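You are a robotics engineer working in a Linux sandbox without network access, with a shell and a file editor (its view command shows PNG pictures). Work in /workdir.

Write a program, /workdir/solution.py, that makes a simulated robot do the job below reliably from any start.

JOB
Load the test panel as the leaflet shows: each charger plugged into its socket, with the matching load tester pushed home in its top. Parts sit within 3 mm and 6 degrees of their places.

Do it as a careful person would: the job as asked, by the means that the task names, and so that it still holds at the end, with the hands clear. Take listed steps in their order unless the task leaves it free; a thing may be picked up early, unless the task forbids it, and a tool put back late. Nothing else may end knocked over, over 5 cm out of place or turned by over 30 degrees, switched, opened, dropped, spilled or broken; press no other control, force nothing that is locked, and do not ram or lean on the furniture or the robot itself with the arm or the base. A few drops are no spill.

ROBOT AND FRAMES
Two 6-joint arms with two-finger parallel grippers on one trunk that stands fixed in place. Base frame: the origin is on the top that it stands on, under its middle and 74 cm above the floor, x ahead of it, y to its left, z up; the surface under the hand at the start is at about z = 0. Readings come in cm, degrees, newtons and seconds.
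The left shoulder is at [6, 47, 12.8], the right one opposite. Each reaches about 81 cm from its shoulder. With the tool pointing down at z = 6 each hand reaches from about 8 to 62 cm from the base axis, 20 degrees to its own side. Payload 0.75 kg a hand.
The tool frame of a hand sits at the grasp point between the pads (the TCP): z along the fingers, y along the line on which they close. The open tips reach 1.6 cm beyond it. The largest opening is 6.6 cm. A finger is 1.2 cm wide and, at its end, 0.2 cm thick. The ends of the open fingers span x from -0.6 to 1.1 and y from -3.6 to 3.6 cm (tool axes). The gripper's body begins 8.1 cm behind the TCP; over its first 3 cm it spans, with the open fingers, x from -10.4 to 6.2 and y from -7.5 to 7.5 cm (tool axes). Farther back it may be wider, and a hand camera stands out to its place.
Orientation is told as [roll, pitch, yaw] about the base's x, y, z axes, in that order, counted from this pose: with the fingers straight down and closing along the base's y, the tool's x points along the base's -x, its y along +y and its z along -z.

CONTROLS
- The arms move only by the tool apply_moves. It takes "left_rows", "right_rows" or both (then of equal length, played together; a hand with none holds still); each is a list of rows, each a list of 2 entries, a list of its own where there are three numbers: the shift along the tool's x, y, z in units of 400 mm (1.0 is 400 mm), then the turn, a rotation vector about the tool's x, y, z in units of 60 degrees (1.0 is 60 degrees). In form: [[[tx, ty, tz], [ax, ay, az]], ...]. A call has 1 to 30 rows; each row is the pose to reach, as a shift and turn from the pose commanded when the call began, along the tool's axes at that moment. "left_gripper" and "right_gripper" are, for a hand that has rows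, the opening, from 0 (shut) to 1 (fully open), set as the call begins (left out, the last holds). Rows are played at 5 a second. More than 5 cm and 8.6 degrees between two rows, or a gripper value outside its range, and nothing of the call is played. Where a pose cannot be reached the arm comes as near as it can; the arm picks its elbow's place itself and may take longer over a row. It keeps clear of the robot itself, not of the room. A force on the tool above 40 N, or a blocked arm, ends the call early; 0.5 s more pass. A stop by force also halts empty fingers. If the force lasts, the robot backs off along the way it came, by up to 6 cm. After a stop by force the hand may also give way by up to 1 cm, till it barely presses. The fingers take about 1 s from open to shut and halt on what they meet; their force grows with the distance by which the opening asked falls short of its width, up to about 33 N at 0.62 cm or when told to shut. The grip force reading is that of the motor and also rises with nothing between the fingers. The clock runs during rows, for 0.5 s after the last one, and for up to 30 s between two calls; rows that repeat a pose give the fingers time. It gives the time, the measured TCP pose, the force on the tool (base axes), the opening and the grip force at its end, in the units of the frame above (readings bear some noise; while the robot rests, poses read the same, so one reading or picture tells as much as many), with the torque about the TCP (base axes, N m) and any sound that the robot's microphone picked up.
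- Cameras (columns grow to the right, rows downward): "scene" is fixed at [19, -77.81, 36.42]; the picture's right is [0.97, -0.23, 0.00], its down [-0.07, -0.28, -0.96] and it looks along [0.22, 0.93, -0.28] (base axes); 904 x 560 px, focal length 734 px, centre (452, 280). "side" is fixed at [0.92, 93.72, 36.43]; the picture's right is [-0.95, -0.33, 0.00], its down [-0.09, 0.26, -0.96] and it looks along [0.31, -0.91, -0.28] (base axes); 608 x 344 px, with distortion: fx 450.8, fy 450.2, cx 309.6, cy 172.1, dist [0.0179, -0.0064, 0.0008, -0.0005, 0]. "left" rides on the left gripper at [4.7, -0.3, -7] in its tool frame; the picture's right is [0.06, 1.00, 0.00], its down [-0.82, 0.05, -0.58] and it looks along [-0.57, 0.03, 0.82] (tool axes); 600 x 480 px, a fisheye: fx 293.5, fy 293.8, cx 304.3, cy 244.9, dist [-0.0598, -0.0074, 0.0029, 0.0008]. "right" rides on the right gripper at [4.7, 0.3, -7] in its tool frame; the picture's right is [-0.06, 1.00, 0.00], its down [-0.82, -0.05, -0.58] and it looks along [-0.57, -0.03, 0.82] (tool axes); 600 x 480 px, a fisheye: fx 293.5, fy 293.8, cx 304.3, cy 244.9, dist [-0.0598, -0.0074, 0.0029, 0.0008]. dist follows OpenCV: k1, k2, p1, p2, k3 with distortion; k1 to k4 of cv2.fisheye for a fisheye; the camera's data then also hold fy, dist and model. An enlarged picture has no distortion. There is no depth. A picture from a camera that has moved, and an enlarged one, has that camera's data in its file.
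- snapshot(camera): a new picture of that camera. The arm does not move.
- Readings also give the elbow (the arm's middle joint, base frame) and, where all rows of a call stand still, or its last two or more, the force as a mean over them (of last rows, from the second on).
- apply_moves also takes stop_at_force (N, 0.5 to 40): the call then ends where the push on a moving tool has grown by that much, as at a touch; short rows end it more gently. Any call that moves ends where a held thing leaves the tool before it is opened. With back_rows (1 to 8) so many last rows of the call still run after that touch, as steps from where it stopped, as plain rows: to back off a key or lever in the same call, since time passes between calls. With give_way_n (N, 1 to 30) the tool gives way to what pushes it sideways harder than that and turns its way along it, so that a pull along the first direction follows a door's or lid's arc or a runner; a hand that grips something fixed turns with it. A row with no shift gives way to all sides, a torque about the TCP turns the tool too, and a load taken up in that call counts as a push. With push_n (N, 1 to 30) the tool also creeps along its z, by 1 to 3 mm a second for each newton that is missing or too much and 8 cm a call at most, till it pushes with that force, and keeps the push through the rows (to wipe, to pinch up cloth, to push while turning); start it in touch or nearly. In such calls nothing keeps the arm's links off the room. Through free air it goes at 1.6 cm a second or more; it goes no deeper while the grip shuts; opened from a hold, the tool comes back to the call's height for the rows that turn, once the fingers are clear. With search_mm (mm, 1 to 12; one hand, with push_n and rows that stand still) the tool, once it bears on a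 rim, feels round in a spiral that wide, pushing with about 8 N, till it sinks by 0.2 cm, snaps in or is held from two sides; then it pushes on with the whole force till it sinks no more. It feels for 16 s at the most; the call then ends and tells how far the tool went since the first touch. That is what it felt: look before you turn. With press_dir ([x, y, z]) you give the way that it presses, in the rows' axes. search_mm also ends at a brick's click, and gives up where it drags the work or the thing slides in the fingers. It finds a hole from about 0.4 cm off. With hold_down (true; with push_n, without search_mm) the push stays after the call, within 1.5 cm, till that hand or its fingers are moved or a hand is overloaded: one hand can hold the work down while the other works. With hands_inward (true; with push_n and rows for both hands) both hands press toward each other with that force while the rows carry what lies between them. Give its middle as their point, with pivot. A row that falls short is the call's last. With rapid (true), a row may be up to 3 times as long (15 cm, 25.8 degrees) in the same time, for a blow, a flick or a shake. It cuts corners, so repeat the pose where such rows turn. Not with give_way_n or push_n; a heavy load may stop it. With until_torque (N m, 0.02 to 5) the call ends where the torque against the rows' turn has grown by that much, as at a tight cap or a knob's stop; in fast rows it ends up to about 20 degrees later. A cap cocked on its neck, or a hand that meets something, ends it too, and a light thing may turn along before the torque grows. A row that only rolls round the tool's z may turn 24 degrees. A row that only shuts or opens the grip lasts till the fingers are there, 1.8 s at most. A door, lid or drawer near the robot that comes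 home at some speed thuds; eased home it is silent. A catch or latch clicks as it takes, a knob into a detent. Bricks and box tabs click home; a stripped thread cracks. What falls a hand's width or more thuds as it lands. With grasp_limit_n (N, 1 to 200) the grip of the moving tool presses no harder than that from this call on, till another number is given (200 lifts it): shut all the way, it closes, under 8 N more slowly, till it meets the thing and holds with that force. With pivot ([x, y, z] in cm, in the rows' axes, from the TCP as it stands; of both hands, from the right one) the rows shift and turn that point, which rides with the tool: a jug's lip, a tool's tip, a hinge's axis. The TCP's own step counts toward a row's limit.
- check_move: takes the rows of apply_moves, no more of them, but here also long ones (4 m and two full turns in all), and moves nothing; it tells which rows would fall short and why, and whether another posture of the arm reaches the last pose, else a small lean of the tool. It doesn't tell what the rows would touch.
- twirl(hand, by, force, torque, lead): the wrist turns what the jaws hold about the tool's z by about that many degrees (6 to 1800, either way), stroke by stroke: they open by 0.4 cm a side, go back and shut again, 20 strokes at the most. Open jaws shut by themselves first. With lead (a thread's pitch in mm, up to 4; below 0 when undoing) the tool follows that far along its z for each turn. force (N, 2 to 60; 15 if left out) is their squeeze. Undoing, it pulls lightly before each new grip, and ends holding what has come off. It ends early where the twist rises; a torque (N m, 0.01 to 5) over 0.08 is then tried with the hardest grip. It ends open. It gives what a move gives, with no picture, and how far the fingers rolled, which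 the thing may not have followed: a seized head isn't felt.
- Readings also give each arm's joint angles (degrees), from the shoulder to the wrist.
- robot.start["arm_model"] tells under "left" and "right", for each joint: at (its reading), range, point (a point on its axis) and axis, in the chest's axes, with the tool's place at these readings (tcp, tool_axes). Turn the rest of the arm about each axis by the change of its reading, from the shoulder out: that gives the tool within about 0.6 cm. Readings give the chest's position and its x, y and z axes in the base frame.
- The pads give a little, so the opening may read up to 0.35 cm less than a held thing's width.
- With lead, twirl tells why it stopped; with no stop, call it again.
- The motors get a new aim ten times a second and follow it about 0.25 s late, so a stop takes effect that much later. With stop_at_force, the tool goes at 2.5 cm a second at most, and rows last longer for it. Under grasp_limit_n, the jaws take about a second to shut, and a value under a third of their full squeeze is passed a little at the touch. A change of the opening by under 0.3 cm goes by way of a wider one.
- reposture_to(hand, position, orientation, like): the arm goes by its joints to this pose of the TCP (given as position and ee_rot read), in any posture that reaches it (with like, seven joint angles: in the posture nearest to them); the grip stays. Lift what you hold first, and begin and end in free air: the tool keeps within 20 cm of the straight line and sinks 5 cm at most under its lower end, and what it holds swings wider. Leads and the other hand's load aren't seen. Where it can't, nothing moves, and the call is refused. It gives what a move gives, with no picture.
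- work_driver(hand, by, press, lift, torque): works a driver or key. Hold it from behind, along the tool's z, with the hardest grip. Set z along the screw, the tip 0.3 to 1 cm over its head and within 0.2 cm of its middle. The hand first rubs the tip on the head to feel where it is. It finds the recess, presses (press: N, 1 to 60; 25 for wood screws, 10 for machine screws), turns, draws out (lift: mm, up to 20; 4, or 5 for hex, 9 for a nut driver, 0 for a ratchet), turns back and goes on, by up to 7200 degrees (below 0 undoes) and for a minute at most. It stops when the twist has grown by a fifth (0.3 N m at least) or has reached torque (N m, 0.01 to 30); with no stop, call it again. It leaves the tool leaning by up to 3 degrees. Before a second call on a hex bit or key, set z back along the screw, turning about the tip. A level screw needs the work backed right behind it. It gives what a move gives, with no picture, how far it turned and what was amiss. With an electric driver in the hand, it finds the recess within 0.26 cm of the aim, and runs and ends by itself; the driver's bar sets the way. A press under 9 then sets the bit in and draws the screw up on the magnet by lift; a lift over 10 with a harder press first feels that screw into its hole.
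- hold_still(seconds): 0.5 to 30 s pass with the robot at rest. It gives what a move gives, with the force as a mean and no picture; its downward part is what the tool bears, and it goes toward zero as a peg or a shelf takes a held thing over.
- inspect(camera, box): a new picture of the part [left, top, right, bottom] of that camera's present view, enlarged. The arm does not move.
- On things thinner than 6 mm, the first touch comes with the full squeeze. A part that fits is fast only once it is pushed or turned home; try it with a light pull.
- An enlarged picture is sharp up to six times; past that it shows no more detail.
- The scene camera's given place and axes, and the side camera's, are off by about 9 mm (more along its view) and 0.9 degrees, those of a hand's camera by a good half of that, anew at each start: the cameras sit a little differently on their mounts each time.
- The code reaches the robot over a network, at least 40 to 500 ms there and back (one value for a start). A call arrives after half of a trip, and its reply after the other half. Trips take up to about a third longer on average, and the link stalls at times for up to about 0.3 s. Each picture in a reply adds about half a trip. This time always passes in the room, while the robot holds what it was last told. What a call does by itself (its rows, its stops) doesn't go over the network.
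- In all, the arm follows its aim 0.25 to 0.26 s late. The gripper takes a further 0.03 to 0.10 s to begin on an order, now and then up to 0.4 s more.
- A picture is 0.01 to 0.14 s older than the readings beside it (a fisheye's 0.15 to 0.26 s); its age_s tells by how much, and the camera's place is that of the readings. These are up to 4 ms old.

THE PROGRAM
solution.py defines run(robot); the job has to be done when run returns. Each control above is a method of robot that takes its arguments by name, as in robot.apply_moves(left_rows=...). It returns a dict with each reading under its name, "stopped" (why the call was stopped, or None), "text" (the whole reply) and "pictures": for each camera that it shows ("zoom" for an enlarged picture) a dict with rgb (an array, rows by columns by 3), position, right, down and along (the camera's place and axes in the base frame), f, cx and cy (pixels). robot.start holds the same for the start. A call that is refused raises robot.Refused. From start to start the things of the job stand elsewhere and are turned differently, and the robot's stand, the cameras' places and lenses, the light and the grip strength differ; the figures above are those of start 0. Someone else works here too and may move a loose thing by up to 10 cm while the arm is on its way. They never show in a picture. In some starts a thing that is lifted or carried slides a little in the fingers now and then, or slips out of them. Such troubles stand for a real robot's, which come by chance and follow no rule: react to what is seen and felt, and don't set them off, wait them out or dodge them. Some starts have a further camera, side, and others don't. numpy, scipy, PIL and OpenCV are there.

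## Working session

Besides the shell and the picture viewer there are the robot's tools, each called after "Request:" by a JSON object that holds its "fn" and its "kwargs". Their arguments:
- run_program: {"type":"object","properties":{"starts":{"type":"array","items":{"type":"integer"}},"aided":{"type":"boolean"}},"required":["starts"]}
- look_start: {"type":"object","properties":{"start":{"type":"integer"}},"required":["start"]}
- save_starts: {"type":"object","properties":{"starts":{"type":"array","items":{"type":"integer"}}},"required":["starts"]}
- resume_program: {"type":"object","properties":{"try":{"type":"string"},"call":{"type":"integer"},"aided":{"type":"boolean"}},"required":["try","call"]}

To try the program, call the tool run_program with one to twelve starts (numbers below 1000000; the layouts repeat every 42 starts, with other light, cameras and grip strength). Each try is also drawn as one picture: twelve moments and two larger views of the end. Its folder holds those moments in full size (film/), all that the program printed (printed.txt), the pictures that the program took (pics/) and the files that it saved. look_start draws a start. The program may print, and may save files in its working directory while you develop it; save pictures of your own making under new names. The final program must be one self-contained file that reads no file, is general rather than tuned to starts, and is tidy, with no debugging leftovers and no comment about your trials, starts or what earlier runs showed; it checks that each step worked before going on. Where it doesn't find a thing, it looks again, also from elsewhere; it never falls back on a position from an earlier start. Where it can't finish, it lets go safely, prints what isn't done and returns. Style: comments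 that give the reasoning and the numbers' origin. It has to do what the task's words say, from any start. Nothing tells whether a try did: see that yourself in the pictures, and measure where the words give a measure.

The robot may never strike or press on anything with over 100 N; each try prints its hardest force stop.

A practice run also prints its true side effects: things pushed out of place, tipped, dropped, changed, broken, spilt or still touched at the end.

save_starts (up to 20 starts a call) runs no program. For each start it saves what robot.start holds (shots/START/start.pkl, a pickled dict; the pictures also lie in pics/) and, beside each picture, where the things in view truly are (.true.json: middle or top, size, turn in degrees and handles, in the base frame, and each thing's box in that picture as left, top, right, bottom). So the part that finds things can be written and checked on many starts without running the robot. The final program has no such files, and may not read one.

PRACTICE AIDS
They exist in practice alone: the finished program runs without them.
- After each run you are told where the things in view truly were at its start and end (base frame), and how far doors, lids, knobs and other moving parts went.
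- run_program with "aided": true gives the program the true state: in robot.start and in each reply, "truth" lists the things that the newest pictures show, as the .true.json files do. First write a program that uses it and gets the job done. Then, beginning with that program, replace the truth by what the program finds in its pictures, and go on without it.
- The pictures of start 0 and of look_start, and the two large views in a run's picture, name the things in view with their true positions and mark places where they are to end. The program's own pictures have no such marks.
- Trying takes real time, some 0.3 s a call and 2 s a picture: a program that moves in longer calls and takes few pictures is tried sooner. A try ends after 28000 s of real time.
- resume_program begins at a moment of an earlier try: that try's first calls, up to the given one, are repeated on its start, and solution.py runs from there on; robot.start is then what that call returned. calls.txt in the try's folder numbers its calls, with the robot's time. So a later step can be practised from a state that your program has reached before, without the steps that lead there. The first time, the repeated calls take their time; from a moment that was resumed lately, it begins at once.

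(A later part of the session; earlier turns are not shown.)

Request:
{"fn": "resume_program", "kwargs": {"try": "020_start98", "call": 436}}

```text
start 98: the program ran to its end; ended at 1245 s after 1 calls; force stops 3, the hardest at 64 N; side effects: none; picture: runs/027_start98/film.png
truly, at the start (base frame, cm): white fast charger middle [20.0, 33.6, 1.4], turned -55.0 degrees; yellow load tester middle [40.6, -30.8, 3.8], turned -90.0 degrees; black fast charger middle [19.1, 17.7, 1.4], turned 86.0 degrees; red load tester middle [40.6, -20.2, 3.8], turned -90.0 degrees; green fast charger middle [47.9, 11.9, 1.4], turned -119.0 degrees; blue load tester middle [40.6, -25.5, 3.8], turned -90.0 degrees; green fast charger middle [49.4, 2.5, 1.4], turned 66.0 degrees; blue load tester middle [33.4, -25.5, 3.8], turned -90.0 degrees; white fast charger middle [46.3, 21.0, 1.4], turned 6.0 degrees; yellow load tester middle [33.4, -30.8, 3.8], turned -90.0 degrees; black fast charger middle [55.9, 27.9, 1.4], turned -41.0 degrees; red load tester middle [33.4, -20.2, 3.8], turned -90.0 degrees; leaflet middle [66.2, 0.4, 13.3], turned -87.0 degrees
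truly, at the end (base frame, cm): white fast charger middle [37.4, 11.9, 6.4], turned 79.0 degrees; yellow load tester middle [40.6, -30.8, 3.8], turned -90.0 degrees; black fast charger middle [31.8, 11.3, 6.4], turned -44.0 degrees; red load tester middle [40.6, -20.2, 3.8], turned -90.0 degrees; green fast charger middle [47.9, 11.9, 1.4], turned -119.0 degrees; blue load tester middle [40.6, -25.5, 3.8], turned -90.0 degrees; green fast charger middle [37.5, -6.9, 6.9], turned 90.0 degrees; blue load tester middle [33.4, -25.5, 3.8], turned -90.0 degrees; white fast charger middle [46.3, 21.0, 1.4], turned 6.0 degrees; yellow load tester middle [33.4, -30.8, 3.8], turned -90.0 degrees; black fast charger middle [37.5, 0.9, 6.8], turned 90.0 degrees; red load tester middle [33.4, -20.2, 3.8], turned -90.0 degrees; leaflet middle [66.2, 0.4, 13.3], turned -87.0 degrees
```

```bash
cd /workdir; cat runs/027*/log.txt | cut -c1-200; ls runs/027*/pics | tail
```

```text
[437 t=1245] Traceback (most recent call last):
  File "solution.py", line 2289, in run
    job.handler.insert(job.arms[1], job.seat_in_work); raise _Done()
    ~~~~~~~~~~~~~~~~~~^^^^^^^^^^^^^^^^^^^^^^^^^^^^^^^
  File "solution.py", line 1977, in insert
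    self.lift(arm)
    ~~~~~~~~~^^^^^
  File "solution.py", line 1955, in lift
    raise Setback(f"the {arm.part} slipped out")
<run_path>.Setback: the black charger slipped out

ls: cannot access 'runs/027*/pics': No such file or directory
```

```bash
cd /workdir; python3 dev/mkres.py 020_start98 95 135 "a=job.arms[1]; a.hold=shift(*PAD)@spin(Y,12)@shift(*-PAD)@a.hold; job.handler.insert(a, job.seat_in_work); job.bench.parts.sort(key=lambda p:0)"
```

```text
(no output)
```

Request:
{"fn": "resume_program", "kwargs": {"try": "020_start98", "call": 95}}

```text
start 98: the program ran to its end; ended at 350 s after 40 calls; force stops 0; side effects: none; picture: runs/028_start98/film.png
truly, at the start (base frame, cm): white fast charger middle [20.0, 33.6, 1.4], turned -55.0 degrees; yellow load tester middle [40.6, -30.8, 3.8], turned -90.0 degrees; black fast charger middle [19.1, 17.7, 1.4], turned 86.0 degrees; red load tester middle [40.6, -20.2, 3.8], turned -90.0 degrees; green fast charger middle [47.9, 11.9, 1.4], turned -119.0 degrees; blue load tester middle [40.6, -25.5, 3.8], turned -90.0 degrees; green fast charger middle [49.4, 2.5, 1.4], turned 66.0 degrees; blue load tester middle [33.4, -25.5, 3.8], turned -90.0 degrees; white fast charger middle [46.3, 21.0, 1.4], turned 6.0 degrees; yellow load tester middle [33.4, -30.8, 3.8], turned -90.0 degrees; black fast charger middle [55.9, 27.9, 1.4], turned -41.0 degrees; red load tester middle [33.4, -20.2, 3.8], turned -90.0 degrees; leaflet middle [66.2, 0.4, 13.3], turned -87.0 degrees
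truly, at the end (base frame, cm): white fast charger middle [20.0, 33.6, 1.4], turned -55.0 degrees; yellow load tester middle [40.6, -30.8, 3.8], turned -90.0 degrees; black fast charger middle [19.1, 17.7, 1.4], turned 86.0 degrees; red load tester middle [40.6, -20.2, 3.8], turned -90.0 degrees; green fast charger middle [47.9, 11.9, 1.4], turned -119.0 degrees; blue load tester middle [40.6, -25.5, 3.8], turned -90.0 degrees; green fast charger middle [37.5, -7.0, 6.6], turned 90.0 degrees; blue load tester middle [33.4, -25.5, 3.8], turned -90.0 degrees; white fast charger middle [46.3, 21.0, 1.4], turned 6.0 degrees; yellow load tester middle [33.4, -30.8, 3.8], turned -90.0 degrees; black fast charger middle [55.9, 27.9, 1.4], turned -41.0 degrees; red load tester middle [33.4, -20.2, 3.8], turned -90.0 degrees; leaflet middle [66.2, 0.4, 13.3], turned -87.0 degrees
```

```bash
cd /workdir; cat runs/028*/log.txt | cut -c1-200; ls runs/028*/
```

```text
[98 t=278]  load sup 0.66/0.66 n 104 [ 0.16  0.02 -0.15] [ 0.6 -2.7  0.5] 
[104 t=297]  PUSH 26 4 no from [-0.08 -0.01  1.95] [-0.2 -0.3  0.2] to [ 0.23 -1.07  1.07] [-0.5  0.2 -0.4] 16s
[109 t=307]  load sup 0.50/0.49 n 278 [ 0.17  0.08 -0.4 ] [ -3.5 -27.8  -1.1] SIDE from 104
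[112 t=312]  load sup 0.62/0.63 n 160 [-0.03 -0.1   0.13] [ 2.9 -0.5  1.8] 
[117 t=318]   slide miss 0.05 after 3 [ 0.03 -0.03  0.01] [-0.9, -2.9, -0.8]
[119 t=323]  PUSH 26 6 no from [-0.04  0.06  2.21] [0.2 0.1 0.2] to [ 0.19 -0.02  0.36] [ 0.7 -1.8 -0.1] 4s
[120 t=323]  load sup 0.59/0.59 n 160 [ 0.03  0.   -0.03] [ 0.  -3.3 -0.4] 
[122 t=328]  PUSH 30 plain SNAP from [ 0.18 -0.02  0.39] [0.3 1.5 0.2] to [ 0.08 -0.06 -0.4 ] [1.  0.9 0.7] 5s
[128 t=340]  close green charger [37.44 -6.8   7.43] z [ 0.   -0.01  1.  ] moved [0.37 0.95] merit 0.73 lead 1.8 from 124
[128 t=340] PLAN green charger right seat [37.5 -6.8  7.5] cost 0.7 w 4.4 tilt 1>0 cam top skew 0
[131 t=345]  glance sup 0.68 n 160 cover [16.8  20.91] [-0.05 -0.05 -0.08] 0.6 
calls.txt
film
film.png
log.txt
pics
printed.txt
solution.py
tape.pkl
```

```bash
cd /workdir && ls && wc -l src/*.py && ls runs | tail -20
```

```text
bak
dev
pics
runs
shots
solution.py
src
start0
survey.py
survey2.py
tmp
     8 src/00_head.py
   159 src/10_geometry.py
   235 src/20_pictures.py
   219 src/30_models.py
   137 src/40_arms.py
   380 src/50_motion.py
   260 src/60_finding.py
   195 src/70_looking.py
   251 src/80_planning.py
   169 src/85_handling.py
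   176 src/90_job.py
  2189 total
019_start19
019_start27
019_start42
019_start82
020_start100
020_start101
020_start109
020_start114
020_start90
020_start95
020_start98
020_start99
021_start98
022_start98
023_start98
024_start98
025_start98
026_start98
027_start98
028_start98
```

```bash
cd /workdir && cat src/85_handling.py
```

```text
# ---------------------------------------------------------------- handling parts

def misfit(frame, seat):
    """The distance and the angle between a part and its seat, whichever way round it is."""
    distances, angles = apart(frame, seat @ HALF_TURNS)
    return distances[0], angles.min()


def started(model, frame, seat):
    """Whether a part stands with its stem some way into its hole."""
    offset = frame[:3, 3] - seat[:3, 3]
    return norm(offset[:2]) < 0.8 and offset[2] < model.stem - 0.4 and misfit(frame, seat)[1] < 15


class Handler:
    """Picks parts up, lays them down and pushes them home."""

    # Chargers snap home at 20 to 27 N and testers below 15 N; the robot pushes with 30 N at most.
    FORCES = {"charger": (26, 30), "tester": (16, 24)}

    def __init__(self, scout, planner):
        self.scout, self.planner, self.bench = scout, planner, scout.bench

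    def widest(self, arm, tool, part, opening):
        """The fingers open up to 1 cm wider than they must, where that brings them no nearer to anything."""
        openings = np.minimum(opening + np.array([0, 0.5, 1]), OPEN)
        posture, solids = arm.chain.solve(tool[None]), self.bench.solids([part])
        rooms = [arm.room(posture, solids, gap, limit=1.5)[0] for gap in openings]
        return max(gap for gap, room in zip(openings, rooms) if room > min(rooms[0], 1.5) - 0.05)

    def withdraw(self, arm, opening):
        arm.part = None
        arm.grip(opening)
        arm.slide(backed_off(arm.tool), 1.2)

    def pick(self, part, carry):
        """Grip a part where it lies."""
        arm, tool = carry.arm, carry.tool(0)
        opening = self.widest(arm, tool, part, carry.opening)
        arm.other.park()
        arm.grip(opening)
        arm.travel(arm.chain.solve(backed_off(tool)), rest=3)
        # Someone may have moved it meanwhile; this last look also takes out what the calibration misses here.
        frame = self.scout.glance(arm, part)
        if frame is None:
            raise Setback(f"the {part} is no longer where it was")
        tool, part.frame = frame @ inverse(part.frame) @ tool, frame
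        try:
            # Each of the shrinking steps works off what the last one left.
            for distance in (3.5, 2, 0.8, 0):
                if arm.slide(backed_off(tool, distance), 0.4) > 0.8:
                    raise Setback(f"the fingers met something on their way to the {part}")
            place = (inverse(arm.tool) @ tool @ inverse(carry.grasp))[:3, 3]
            arm.grip(0)
            if not -0.45 < arm.gap - carry.width < 0.3:  # the pads give by up to 0.35 cm
                raise Setback(f"the fingers did not close on the {part} as planned")
        except Setback:
            self.withdraw(arm, opening)
            raise
        # Closing has centred the part between the pads and turned it square.
        arm.part, arm.hold, arm.heard = part, pose(carry.grasp[:3, :3].T, place * (1, 0, 1)), ""

    def see_load(self, arm):
        """Measure how the part sits in the fingers. Tells whether it was made out.

        Between flat pads it can only slide and turn in their plane. The hand's own camera often sees it
        end on, where a turn hardly shows, so at any sign of a slip the other hand looks from the side.
        """
        own = arm.look(arm.load[:3, 3], 10)
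        own.blockers = finger_solids(own.tool, own.gap)
        pads, expected = own.tool @ shift(*PAD), own.tool @ arm.hold
        slides = [shift(0.6, 0, 0), shift(-0.6, 0, 0), shift(0, 0, 0.7), shift(0, 0, 1.4)]

        def slip(found):
            """How far it has slid and turned, each as a multiple of what gripping and fitting leave open."""
            twist = to_twist(inverse(pads) @ found.frame @ inverse(expected) @ pads)
            return norm(twist[:3]) / 0.45, abs(twist[4]) / 4

        def likeliest(pictures, angles):
            fits = (fit(pictures, arm.part.model, pads @ guess @ inverse(pads) @ expected, pads,
                        [0.6, 0.1, 0.6, 2.5, 10, 3], [0.5, 0.3, 0.18, 0.1]) for guess in [*spin(Y, angles), *slides])
            return max(fits, key=lambda found: found.support - 0.1 * min(*slip(found), 1.5))  # seldom both at once
        best = likeliest([own], np.arange(-30, 31, 10))
        if best.support < 0.45 or max(slip(best)) > 1:
            best = likeliest([own] + self.scout.see_from_the_side(arm), np.arange(-96, 97, 12))
        if best.support > 0.4:
            arm.hold = inverse(own.tool) @ best.frame
        return best.support > 0.4

    def bring(self, arm, frame, rises):
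        """Bring the held part over a pose and lower it to each of the heights in turn."""
        for _ in range(3):
            planned = self.planner.aim(arm, frame)
            arm.travel(arm.chain.solve(moved(planned, rises[0] * Z)), rest=3)
            self.see_load(arm)
            self.scout.sight_panel(arm.look())
            tool = self.planner.aim(arm, frame)
            distance, angle = apart(tool, planned)
            if distance < 1 and angle < 8:
                for rise in rises[1:-1]:
                    arm.slide(moved(tool, rise * Z), 0.3)
                arm.slide(moved(tool, rises[-1] * Z))  # this one may end in touch
                return
        raise Setback(f"the {arm.part} keeps sliding in the fingers")

    def lift(self, arm):
        arm.slide(moved(arm.tool, LIFT * Z), 1.0)
        if arm.gap < 0.7:
            raise Setback(f"the {arm.part} slipped out")

    def release(self, arm):
        arm.part.frame = arm.load
        self.withdraw(arm, self.widest(arm, arm.tool, arm.part, arm.gap + 1.3))

    def lay_down(self, arm, frame):
        self.bring(arm, frame, (4, 1.6, 0.5, -0.1))
        self.release(arm)

    def push(self, arm, force, **options):
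        """Push straight down for two seconds, or as long as a search takes, and ease off again."""
        down = (-arm.aim[2, :3]).tolist()
        if not arm.play([arm.aim] * 10, push_n=force, press_dir=down, **options):
            arm.play([arm.aim] * 6, push_n=1, press_dir=down)

    def insert(self, arm, seat):
        """Push the held part into its seat and let go."""
        part = arm.part
        first, last = self.FORCES[part.model.kind]
        for search in (4, 6, 8):
            if not started(part.model, arm.load, seat):
                self.lift(arm)
                self.bring(arm, seat, part.model.stem + np.array([2.5, 1.4, 0.7, 0.22]))
                self.push(arm, first, search_mm=search)
                # Without a snap, the hand may have sunk only because the part slid in it.
                if not arm.snapped and not self.see_load(arm):
                    break
            if arm.snapped or started(part.model, arm.load, seat):
                if not arm.snapped:  # the soft arm also pushes sideways, which binds the stem unless it gives way
                    self.push(arm, last, give_way_n=2)
                self.release(arm)
                return
        raise Setback(f"the {part} does not find its hole")

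    def press_home(self, part):
        """Right a charger that is wedged in its socket, as with a thumb: on its high side, then on the other.

        Returns the arm that did it.
        """
        level = min(self.bench.calibration.panel() @ HALF_TURNS, key=lambda frame: apart(frame, part.frame)[1])
        top, high_side = pose(level[:3, :3], apply(part.frame, part.model.half[2] * Z)), np.sign(part.frame[2, 1])
        # The shut fingertips bear between the port and the top's rounded edge.
        tools = [top @ shift(0, side * 1.35, 0) @ HALF_TURNS @ pose(HAND_DOWN) @ shift(*-FINGERTIP)
                 for side in (high_side, -high_side)]
        arm, way = max(itertools.product(self.arms, (0, 1)),
                       key=lambda pair: pair[0].reserve(pair[0].chain.solve(tools[0][pair[1]])))
        arm.other.park()
        arm.grip(0)
        arm.heard = ""
        for tool in (tools[0][way], tools[1][way]):
            if not arm.snapped:
                arm.travel(arm.chain.solve(moved(tool, 2.5 * Z)))
                for rise in (1.2, 0.4):
                    arm.slide(moved(tool, rise * Z), 0.3)
                self.push(arm, self.FORCES["charger"][1])
                arm.slide(moved(tool, LIFT * Z), 1.0)
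        arm.grip(OPEN)
        return arm
```

```bash
cd /workdir && cat src/90_job.py
```

```text
# ---------------------------------------------------------------- the job

# The leaflet's four steps, by socket index. Within a step the order is free: chargers end with the
# socket that both arms reach best, as it serves as a rest till then; testers start far from the rack,
# so that the slanted hand never has to pass over one.
STEPS = (("charger", (2, 1, 0)), ("charger", (5, 4, 3)), ("tester", (0, 1, 2)), ("tester", (3, 4, 5)))
SEAT_HEIGHT = {"charger": 2.5, "tester": 7.6}  # of the body's middle over the panel


class Job:
    PATIENCE = 25  # setbacks before it gives up

    def __init__(self, robot):
        self.robot, senses = robot, dict(robot.start)
        self.bench = Bench(Calibration(), [Chain(robot.start, hand).shoulder for hand in HANDS])
        self.arms = [Arm(robot, hand, self.bench, senses) for hand in HANDS]
        self.arms[0].other, self.arms[1].other = self.arms[::-1]
        self.scout, self.planner = Scout(self.arms, self.bench), Planner(self.arms, self.bench)
        self.handler = Handler(self.scout, self.planner)
        self.layout, self.up_to_date, self.seat_in_work = None, False, None
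        self.slants = itertools.cycle((0, 1, -1, 2))

    def seat(self, kind, socket):
        return self.bench.calibration.panel() @ shift(*SOCKETS[socket] + SEAT_HEIGHT[kind] * Z)

    def open_steps(self):
        """The steps that are not done, each with its sockets that are not."""
        done = {(part.model.kind, part.socket) for part in self.bench.parts}
        steps = [(kind, [socket for socket in sockets if (kind, socket) not in done]) for kind, sockets in STEPS]
        return [(kind, sockets) for kind, sockets in steps if sockets]

    def survey(self):
        """Look over the whole bench, each time from other sides, and once more if something is unclear."""
        if self.layout is not None:
            self.scout.pictures.clear()  # things may have moved since
        for last in (False, True):
            self.scout.sweep(next(self.slants))
            if self.scout.find_furniture() or self.layout is not None or last:
                self.bench.floor = 0
                self.layout = self.layout or self.scout.read_leaflet()
                wanted = [self.layout[socket][kind] for kind, sockets in self.open_steps() for socket in sockets]
                if self.scout.find_parts(wanted):
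                    break
        self.up_to_date = True

    def choose(self, kind, sockets):
        """The next socket and the part for it. One that lies on the panel is in the way, so it goes first."""
        panel = self.bench.panel_solid()
        options = [(socket, part) for socket in sockets for part in self.bench.parts
                   if part.socket is None and part.model is self.layout[socket][kind]]

        def rank(option):
            socket, part = option
            on_panel = panel.clearance(part.place * (1, 1, 0) + Z) < 0
            return not on_panel, part.failures // 2, sockets.index(socket)
        if not options:
            self.up_to_date = False
            raise Setback(f"a {kind} is missing")
        options = [option for option in options if rank(option) == min(map(rank, options))]
        return min(options, key=lambda option: self.planner.direct(option[1], self.seat(kind, option[0])).cost)

    def advance(self, part, socket):
        """Carry a part to its seat, or to a rest from which it can get there."""
        seat = self.seat_in_work = self.seat(part.model.kind, socket)
        found = self.scout.look_closely(part)
        if found.merit < 0.42:
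            self.up_to_date = False
            raise Setback(f"the {part} is not where it was")
        part.frame = found.frame
        # A charger that has only stuck is pressed home; if that fails twice, it gets a new grip.
        if part.model.kind == "charger" and started(part.model, part.frame, seat) and part.pushes % 3:
            arm = self.handler.press_home(part)
        else:
            carry, to_seat = self.planner.plan(part, seat)
            if carry is None:
                part.failures += 1
                raise Setback(f"no hand can get at the {part}")
            arm = carry.arm
            try:
                self.handler.pick(part, carry)
                if not to_seat:
                    self.handler.lift(arm)
                    self.handler.lay_down(arm, carry.goal)
                    return
                self.handler.insert(arm, seat)
            except Setback:
                self.planner.failed.append((arm, carry.tool(0)))
                raise
        part.snapped, part.pushes = arm.snapped, part.pushes + 1
        if not (part.snapped or part.pushes > 1) or not self.is_home(part, seat, arm):
            raise Setback(f"the {part} is not home yet")
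        part.socket = socket

    def is_home(self, part, seat, arm):
        """Whether the pictures show the part in its seat. They can be 3 mm off, on top of the job's 3 mm.

        A snap tells its height. But one can be missed, so a part also counts that looks low enough after
        further pushes: the more of them, the more of those 3 mm it may use.
        """
        def near(frame):
            distance, angle = misfit(frame, seat)
            height = frame[2, 3] - seat[2, 3]
            return distance < 0.6 and angle < 7 and (part.snapped or height < min(0.1 * (part.pushes - 2), 0.3))
        part.frame = min(seat @ HALF_TURNS, key=lambda frame: apart(frame, part.frame)[1])
        frame = self.scout.glance(arm, part) if part.snapped and arm else None
        if frame is None or not near(frame):
            found = self.scout.look_closely(part)
            if found.merit < 0.42 or not near(found.frame):
                part.frame = found.frame
                return False
        return True

    def confirm(self):
        """A last look at the loaded panel. A tester that is home tells that its charger is, too."""
        middle = apply(self.bench.calibration.panel(), SEAT_HEIGHT["tester"] * Z)
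        arm = self.scout.go_to_see(middle, direction(180, 60), 30)
        for part in self.bench.parts:
            if part.model.kind == "tester" and not self.is_home(part, self.seat("tester", part.socket), arm):
                part.socket = None
                raise Setback(f"the {part} is no longer home")

    def free_hands(self):
        """After a setback, lay down what a hand still holds."""
        for arm in self.arms:
            if arm.part is not None:
                arm.wait(1.0)  # time for the fingers to shut if the part has left them
                if arm.tool[2, 3] < 22:
                    arm.slide(arm.chain.forward(arm.raised(arm.joints, LIFT)))
                if arm.gap < 0.7:
                    self.bench.parts.remove(arm.part)
                    arm.part, self.up_to_date = None, False
                else:
                    self.handler.see_load(arm)
                    self.handler.lay_down(arm, self.planner.way_out(arm, self.seat_in_work))

    def work(self):
        setbacks = 0
        while setbacks < self.PATIENCE:
            part = None
            try:
                self.free_hands()
                if not self.scout.calibrated:
                    self.scout.calibrate()
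                if not self.up_to_date:
                    self.survey()
                if not self.open_steps():
                    self.confirm()
                    return
                socket, part = self.choose(*self.open_steps()[0])
                self.advance(part, socket)
            except (Setback, self.robot.Refused) as trouble:
                print(f"Setback: {trouble}")
                setbacks += 1
                if part is not None:
                    part.failures += 1

    def finish(self):
        """Leave the hands empty and clear, and say what is left undone."""
        for arm in self.arms:
            try:
                self.free_hands()
                arm.park()
            except (Setback, self.robot.Refused) as trouble:
                print(f"The {arm.hand} arm stays where it is: {trouble}")
        for kind, sockets in self.open_steps():
            print(f"Not done: the {kind} at socket {', '.join(str(socket + 1) for socket in sorted(sockets))}")
        if not self.open_steps():
            print("The panel is loaded.")


def run(robot):
    job = Job(robot)
    job.work()
    job.finish()
```

```bash
cd /workdir && cat src/00_head.py src/10_geometry.py src/20_pictures.py
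```

```text
"""Load the test panel as its leaflet shows: six chargers into their sockets, then six load testers into them.

1. Both hand cameras look at the panel from several postures, which calibrates the soft arms to about 1 mm.
2. Wide views give the furniture and the parts; an enlarged view of the leaflet gives the layout.
3. Each part is looked at closely, picked and pushed home till it snaps. Chargers mostly lie flat and have
   to stand, so the hand takes them at a slant; where that is awkward, it first lays them on the panel.
4. After any setback the hands are emptied and the robot looks again before it goes on.
"""
import copy
import itertools

import cv2
import numpy as np
from scipy import ndimage
from scipy.sparse.csgraph import dijkstra
from scipy.spatial import ConvexHull
from scipy.spatial.transform import Rotation

# ---------------------------------------------------------------- geometry
# Lengths are in cm and angles in degrees. A pose is a 4 x 4 matrix; most helpers also take stacks.

X, Y, Z = np.eye(3)
HANDS = ("left", "right")


def pose(rotation=np.eye(3), place=(0, 0, 0)):
    result = np.zeros(np.broadcast_shapes(np.shape(rotation)[:-2], np.shape(place)[:-1]) + (4, 4))
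    result[..., :3, :3], result[..., :3, 3], result[..., 3, 3] = rotation, place, 1
    return result


def shift(x, y, z):
    return pose(place=(x, y, z))


def turn(vector):
    """Rotation matrix of a rotation vector."""
    vector = np.asarray(vector, float)
    return Rotation.from_rotvec(vector.reshape(-1, 3), degrees=True).as_matrix().reshape(vector.shape + (3,))


def spin(axis, angle):
    return pose(turn(np.multiply.outer(angle, axis)))


def inverse(frame):
    back = np.swapaxes(frame[..., :3, :3], -1, -2)
    return pose(back, -(back @ frame[..., :3, 3:])[..., 0])


def apply(frame, points):
    """Points of a frame in the outer axes; a stack of frames gives a stack of point sets."""
    place = frame[:3, 3] if frame.ndim == 2 else frame[..., None, :3, 3]
    return np.asarray(points, float) @ np.swapaxes(frame[..., :3, :3], -1, -2) + place


def moved(frame, by):
    """The pose shifted along the outer axes."""
    return pose(place=by) @ frame


def from_twist(twist):
    return pose(turn(twist[..., 3:]), twist[..., :3])


def to_twist(frame):
    return np.concatenate([frame[..., :3, 3], Rotation.from_matrix(frame[..., :3, :3]).as_rotvec(degrees=True)], -1)


def apart(a, b):
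    """Distance and angle between two poses."""
    cosine = (np.sum(a[..., :3, :3] * b[..., :3, :3], (-1, -2)) - 1) / 2
    return norm(a[..., :3, 3] - b[..., :3, 3]), np.degrees(np.arccos(np.clip(cosine, -1, 1)))


def between(a, b, share):
    return a @ from_twist(np.multiply.outer(share, to_twist(inverse(a) @ b)))


def dot(a, b):
    return np.einsum("...i,...i", a, b)


def norm(vectors):
    return np.sqrt(dot(vectors, vectors))


def unit(vectors):
    return vectors / (norm(vectors)[..., None] + 1e-12)


def angle_between(a, b):
    return np.degrees(np.arccos(np.clip(dot(unit(a), unit(b)), -1, 1)))


def heading(vector):
    return np.degrees(np.arctan2(vector[1], vector[0]))


def axes_from(z, y):
    """Rotation whose z is given and whose y lies as near to the given one as it can."""
    z = unit(np.asarray(z, float))
    x = unit(np.cross(y, z))
    return np.stack([x, np.cross(z, x), z], -1)


def corners(low, high):
    return np.array(list(itertools.product(*zip(low, high))), float)


class Solid:
    """A convex body, kept as its corners and the planes of its faces."""

    def __init__(self, points, planes=None):
        self.points = np.asarray(points, float)
        if planes is None:
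            planes = np.unique(ConvexHull(self.points).equations.round(5), axis=0)
        self.planes = planes
        self.low, self.high = self.points.min(0), self.points.max(0)

    def at(self, frame):
        return Solid(apply(frame, self.points), self.planes @ inverse(frame))

    def clearance(self, points):
        """How far each point lies outside; it errs on the low side near edges."""
        faces = (self.planes[:, :3] @ points.reshape(-1, 3).T + self.planes[:, 3:]).max(0).reshape(points.shape[:-1])
        return np.maximum(faces, norm(np.maximum(np.maximum(self.low - points, points - self.high), 0)) - 1e-9,
                          where=faces > 0, out=faces)

    def entry(self, eye, points, margin=0.0):
        """The share of the way from the eye to each point at which it meets the body, grown by the margin."""
        start = self.planes[:, :3] @ eye + self.planes[:, 3] - margin
        slope = self.planes[:, :3] @ (points - eye).reshape(-1, 3).T + 1e-12
        crossing = -start[:, None] / slope
        enter = np.where(slope < 0, crossing, 0).max(0, initial=0)
        return np.where(enter < np.where(slope > 0, crossing, np.inf).min(0), enter, np.inf).reshape(points.shape[:-1])

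    def hides(self, eye, points, margin=0.0):
        return self.entry(eye, points, margin) < 1


def box(low, high):
    return Solid(corners(low, high))


def column(middle, radius, height):
    """An upright eight-sided prism round a cylinder that stands on the bench."""
    ring = spin(Z, np.arange(0, 360, 45))[:, :3, 0] * radius * 1.08 + np.r_[middle, 0]
    return Solid(np.concatenate([ring, ring + height * Z]))


def bar(a, b, radius):
    frame = pose(axes_from(b - a, (0.3, 0.9, 0.1)), a)
    return box((-radius, -radius, -radius), (radius, radius, norm(b - a) + radius)).at(frame)


def least_clearance(points, solids, limit):
    """For each of a stack of point sets, its distance from the nearest solid, up to the limit."""
    least = np.full(len(points), float(limit))
    low, high = points.min(1) - limit, points.max(1) + limit
    for solid in solids:
        sets = np.flatnonzero(np.all((low < solid.high) & (high > solid.low), -1))
        if len(sets):
            some = points[sets]
            rows, columns = np.nonzero(np.all((some > solid.low - limit) & (some < solid.high + limit), -1))
            np.minimum.at(least, sets[rows], solid.clearance(some[rows, columns]))
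    return least

# ---------------------------------------------------------------- pictures and model fitting

BRIGHT, DARK, ANY, BODY = range(4)  # what lies on the inner side of a model edge
BOX_EDGES = np.array([signs for signs in itertools.product((-1, 0, 1), repeat=3) if signs.count(0) == 1])


class Picture:
    """A picture with its lens, its camera's pose and the solids that stand in its way."""

    def __init__(self, data, frame=None, blockers=()):
        self.raw = data["rgb"]
        self.rgb = self.raw.astype(np.float32)
        self.size = np.array(self.rgb.shape[1::-1])
        self.focal = np.array([data["f"], data.get("fy", data["f"])])
        self.centre = np.array([data["cx"], data["cy"]]) - 0.5  # arrays count from a pixel's middle
        self.fisheye = data["dist"] if data.get("model") == "fisheye" else None
        u, _, v = np.linalg.svd(np.column_stack([data["right"], data["down"], data["along"]]))
        self.frame = pose(u @ v, data["position"]) if frame is None else frame
        self.blockers = list(blockers)

    @property
    def eye(self):
        return self.frame[:3, 3]

    def _spread(self, angle):
        square, (k1, k2, k3, k4) = angle * angle, self.fisheye
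        return 1 + square * (k1 + square * (k2 + square * (k3 + square * k4)))

    def project(self, points):
        local = (points - self.eye) @ self.frame[:3, :3]
        if self.fisheye is None:
            flat = local[..., :2] / np.maximum(local[..., 2:], 1e-2)
        else:
            radius = norm(local[..., :2])[..., None] + 1e-9
            angle = np.minimum(np.arctan2(radius, local[..., 2:]), 1.5)
            flat = local[..., :2] * (angle * self._spread(angle) / radius)
        return flat * self.focal + self.centre

    def rays(self, pixels):
        flat = (np.asarray(pixels, float) - self.centre) / self.focal
        if self.fisheye is None:
            local = unit(np.concatenate([flat, np.ones_like(flat[..., :1])], -1))
        else:
            radius = norm(flat)[..., None] + 1e-9
            angle = radius
            for _ in range(6):
                angle = radius / self._spread(angle)
            local = np.concatenate([flat / radius * np.sin(angle), np.cos(angle)], -1)
        return local @ self.frame[:3, :3].T

    def on_level(self, pixels, height):
        rays = self.rays(pixels)
        return self.eye + rays * (height - self.eye[2]) / np.minimum(rays[..., 2:], -1e-3)

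    def sample(self, pixels, image=None):
        image = self.rgb if image is None else image
        flat = pixels.reshape(-1, 2).astype(np.float32)
        grid = np.resize(flat, (len(flat) // 512 + 1, 512, 2))  # remap takes only short rows
        values = cv2.remap(image, grid, None, cv2.INTER_LINEAR, borderMode=cv2.BORDER_REPLICATE)
        return values.reshape((-1,) + image.shape[2:])[:len(flat)].reshape(pixels.shape[:-1] + image.shape[2:])

    def frames(self, pixels, border=2):
        """Whether the pixels lie in the picture; a fisheye's is a circle of about 295 px."""
        inside = np.all((pixels > border) & (pixels < self.size - 1 - border), -1)
        return inside if self.fisheye is None else inside & (norm(pixels - self.centre) < 288 - border)

    def shows(self, points, margin=0.12):
        seen = self.frames(self.project(points))
        for solid in self.blockers:
            seen[seen] = ~solid.hides(self.eye, points[seen], margin)
        return seen

    def among(self, solids, middle, radius):
        """The picture with those of its own blockers and of the solids that can hide the given ball."""
        view = copy.copy(self)
        view.blockers = [solid for solid in self.blockers + solids if solid.hides(self.eye, middle, radius)]
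        return view


class Edges:
    """Points on a model's edges, each with the edge's direction, its outer side and its kind."""

    def __init__(self, eye, spacing=0.15):
        self.eye, self.spacing, self.rows = eye, spacing, [np.zeros((0, 10))]

    def add(self, points, along, outward, kind):
        rows = np.empty((len(points), 10))
        rows[:, :3], rows[:, 3:6], rows[:, 6:9], rows[:, 9] = points, along, outward, kind
        self.rows.append(rows)

    def lines(self, starts, ends, outwards, kind):
        runs = ends - starts
        counts = np.maximum(norm(runs) / self.spacing, 2).astype(int)
        line = np.repeat(np.arange(len(counts)), counts)
        share = (np.arange(len(line)) - (np.cumsum(counts) - counts)[line] + 0.5) / counts[line]
        self.add(starts[line] + share[:, None] * runs[line], unit(runs)[line], outwards[line], kind)

    def faces(self, middle, normal):
        return unit(self.eye - middle) @ normal > 0.2

    def circle(self, middle, radius, kind):
        """A circle that faces up."""
        if self.faces(middle, Z):
            angles = np.linspace(0, 2 * np.pi, max(12, int(2 * np.pi * radius / self.spacing)), endpoint=False)
            outward = np.outer(np.cos(angles), X) + np.outer(np.sin(angles), Y)
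            self.add(middle + radius * outward, np.cross(Z, outward), outward, kind)

    def rectangle(self, middle, half_u, half_v, kind):
        """A flat mark; it faces along u x v."""
        if self.faces(middle, unit(np.cross(half_u, half_v))):
            sides = np.array([half_u, -half_u, half_v, -half_v])
            self.lines(middle + sides - 0.85 * sides[::-1], middle + sides + 0.85 * sides[::-1], unit(sides), kind)

    def rods(self, middles, halves, radius, kind, quadrants=0):
        """The lines where the view grazes round rods, or one quarter of each."""
        axes, views = unit(halves), self.eye - middles
        views = views - axes * dot(views, axes)[:, None]
        cosines = np.minimum(radius / norm(views), 1)[:, None]
        across = np.cross(axes, unit(views)) * np.sqrt(1 - cosines ** 2)
        normals = unit(views) * cosines + np.stack([across, -across])
        sides, rods = np.nonzero(np.all(normals * quadrants >= -1e-9, -1))
        touches = middles[rods] + radius * normals[sides, rods]
        self.lines(touches - halves[rods], touches + halves[rods], normals[sides, rods], kind)

    def block(self, middle, half, radius, kind):
        """The outline of a box with rounded edges."""
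        core = np.asarray(half) - radius
        self.rods(middle + BOX_EDGES * core, (BOX_EDGES == 0) * core, radius, kind, BOX_EDGES)

    def table(self):
        return np.concatenate(self.rows)


def tint(rgb):
    """Log colour less its mean, which shade leaves alone, and that mean."""
    logs = np.log(rgb + 12.0)
    level = logs.mean(-1)
    return logs - level[..., None], level


def edge_evidence(picture, pixels, normals, kinds, reach, likeness):
    """For each edge point, how strongly the picture shows such an edge at each offset across it."""
    step = max(0.5, reach / 16)
    offsets = np.arange(-reach - 4 * step, reach + 4.1 * step, step)
    line = pixels[:, None] + offsets[:, None] * normals[:, None]
    aside = normals[:, None, ::-1] * (1, -1) * max(1.0, step)
    colours = (picture.sample(line - aside) + picture.sample(line) + picture.sample(line + aside)) / 3
    wide = 2 if step < 0.75 else 1
    before, after = colours[:, 4 - wide:-4 - wide], colours[:, 4 + wide:-4 + wide]
    change = (after - before) / ((after + before).mean(-1, keepdims=True) / 2 + 40)
    strength = norm(change) / np.sqrt(3)
    strength = np.where((kinds == BRIGHT)[:, None], np.maximum(-change.mean(-1), 0), strength)
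    strength = np.where((kinds == DARK)[:, None], np.maximum(change.mean(-1), 0), strength)
    # Only the crests count, and they are placed between the samples by a parabola.
    left, here, right = strength[:, :-2], strength[:, 1:-1], strength[:, 2:]
    crest = (here >= left) & (here > right) & (here > 0.025)
    where = offsets[5:-5] + step * np.clip(0.5 * (left - right) / (left - 2 * here + right - 1e-9), -1, 1)
    score = np.where(crest, here / (here + 0.15), 0) * (here / (strength.max(1, keepdims=True) + 1e-6)) ** 0.5
    if likeness is not None:
        like = likeness(colours)
        gate = (0.03 + like[:, 1:-9]) * (1.15 - like[:, 9:-1])
        score = np.where((kinds == BODY)[:, None], score * gate, score)
    return where, score


class Fit:
    """A fitted pose, the share of the visible edges that the picture bears out, and the pose's spread."""

    def __init__(self, frame, support=0.0, count=0, covariance=np.eye(6) * 1e4):
        self.frame, self.support, self.count, self.covariance = frame, support, count, covariance

    def evidence(self):
        """How significantly the support exceeds what clutter gives a wrong pose."""
        return (self.support - 0.35) * np.sqrt(self.count)


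def fit(pictures, model, guess, pivot, spread, reaches, prior=None):
    """Move a model till its edges lie on the pictures' edges.

    The pose may leave the prior (the guess, if none is given) by about `spread`: three shifts and
    three turns in the axes of the pose `pivot`. `reaches` are how far, in cm at the model, edges are
    sought in each round. All edges within reach pull, the nearer and stronger ones more, so that a
    shadow or a highlight beside the true edge loses as the reach shrinks.
    """
    prior = guess if prior is None else prior
    rest = inverse(pivot) @ prior
    twist = to_twist(inverse(pivot) @ guess @ inverse(rest))
    stiffness = np.diag(1 / np.square(spread))
    nudges = np.repeat([0.01, 0.05], 3)
    result = Fit(guess)
    for reach in reaches:
        frame, nudged = (pivot @ from_twist(twist + extra) @ rest for extra in (0, np.diag(nudges)))
        slopes, places, scores, widths, floors = [], [], [], [], []
        for picture in pictures:
            rows = model.edges(apply(inverse(frame), picture.eye))
            rows = rows[picture.shows(apply(frame, rows[:, :3]))]
            if len(rows) < 3:
                continue
            points = apply(frame, rows[:, :3])
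            pixels = picture.project(points)
            along = picture.project(points + 0.01 * rows[:, 3:6] @ frame[:3, :3].T) - pixels
            outward = picture.project(points + 0.01 * rows[:, 6:9] @ frame[:3, :3].T) - pixels
            normals = unit(along[:, ::-1] * (1, -1))
            normals *= np.sign(dot(normals, outward))[:, None]
            scale = picture.focal[0] / np.median(norm(points - picture.eye))
            width = max(reach * scale, 2.5)
            where, score = edge_evidence(picture, pixels, normals, rows[:, 9], width,
                                         model.likeness(picture, frame))
            score[~picture.frames(pixels, width)] = 0
            padding = ((0, 0), (0, 48 - where.shape[1]))
            places.append(np.pad(where, padding))
            scores.append(np.pad(score, padding))
            slopes.append(dot(picture.project(apply(nudged, rows[:, :3])) - pixels, normals).T / nudges)
            widths.append(np.full(len(rows), width))
            # Neighbouring points share the model's own error of some 0.02 cm, so each counts for less.
            floors.append(np.full(len(rows), np.hypot(1.0, 0.06 * scale)))
        if not slopes:
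            return Fit(frame)
        slopes, places, scores, widths, floors = map(np.concatenate, (slopes, places, scores, widths, floors))
        change = np.zeros(6)
        for share in (0.6, 0.5, 0.4, 0.33, 0.27, 0.22):
            sigma = np.maximum(share * widths, 0.8)
            now = slopes @ change
            pull = scores * np.exp(-0.5 * ((places - now[:, None]) / sigma[:, None]) ** 2)
            total = pull.sum(1)
            target = (pull * places).sum(1) / (total + 1e-9)
            weight = total / (total + 0.12) / (floors ** 2 + sigma ** 2)
            normal = (slopes.T * weight) @ slopes + stiffness
            change = np.linalg.solve(normal, (slopes.T * weight) @ target - stiffness @ twist)
        twist = twist + change
        result = Fit(pivot @ from_twist(twist) @ rest, float(np.mean(total / (total + 0.12))), len(total),
                     np.linalg.inv(normal))
    return result
```

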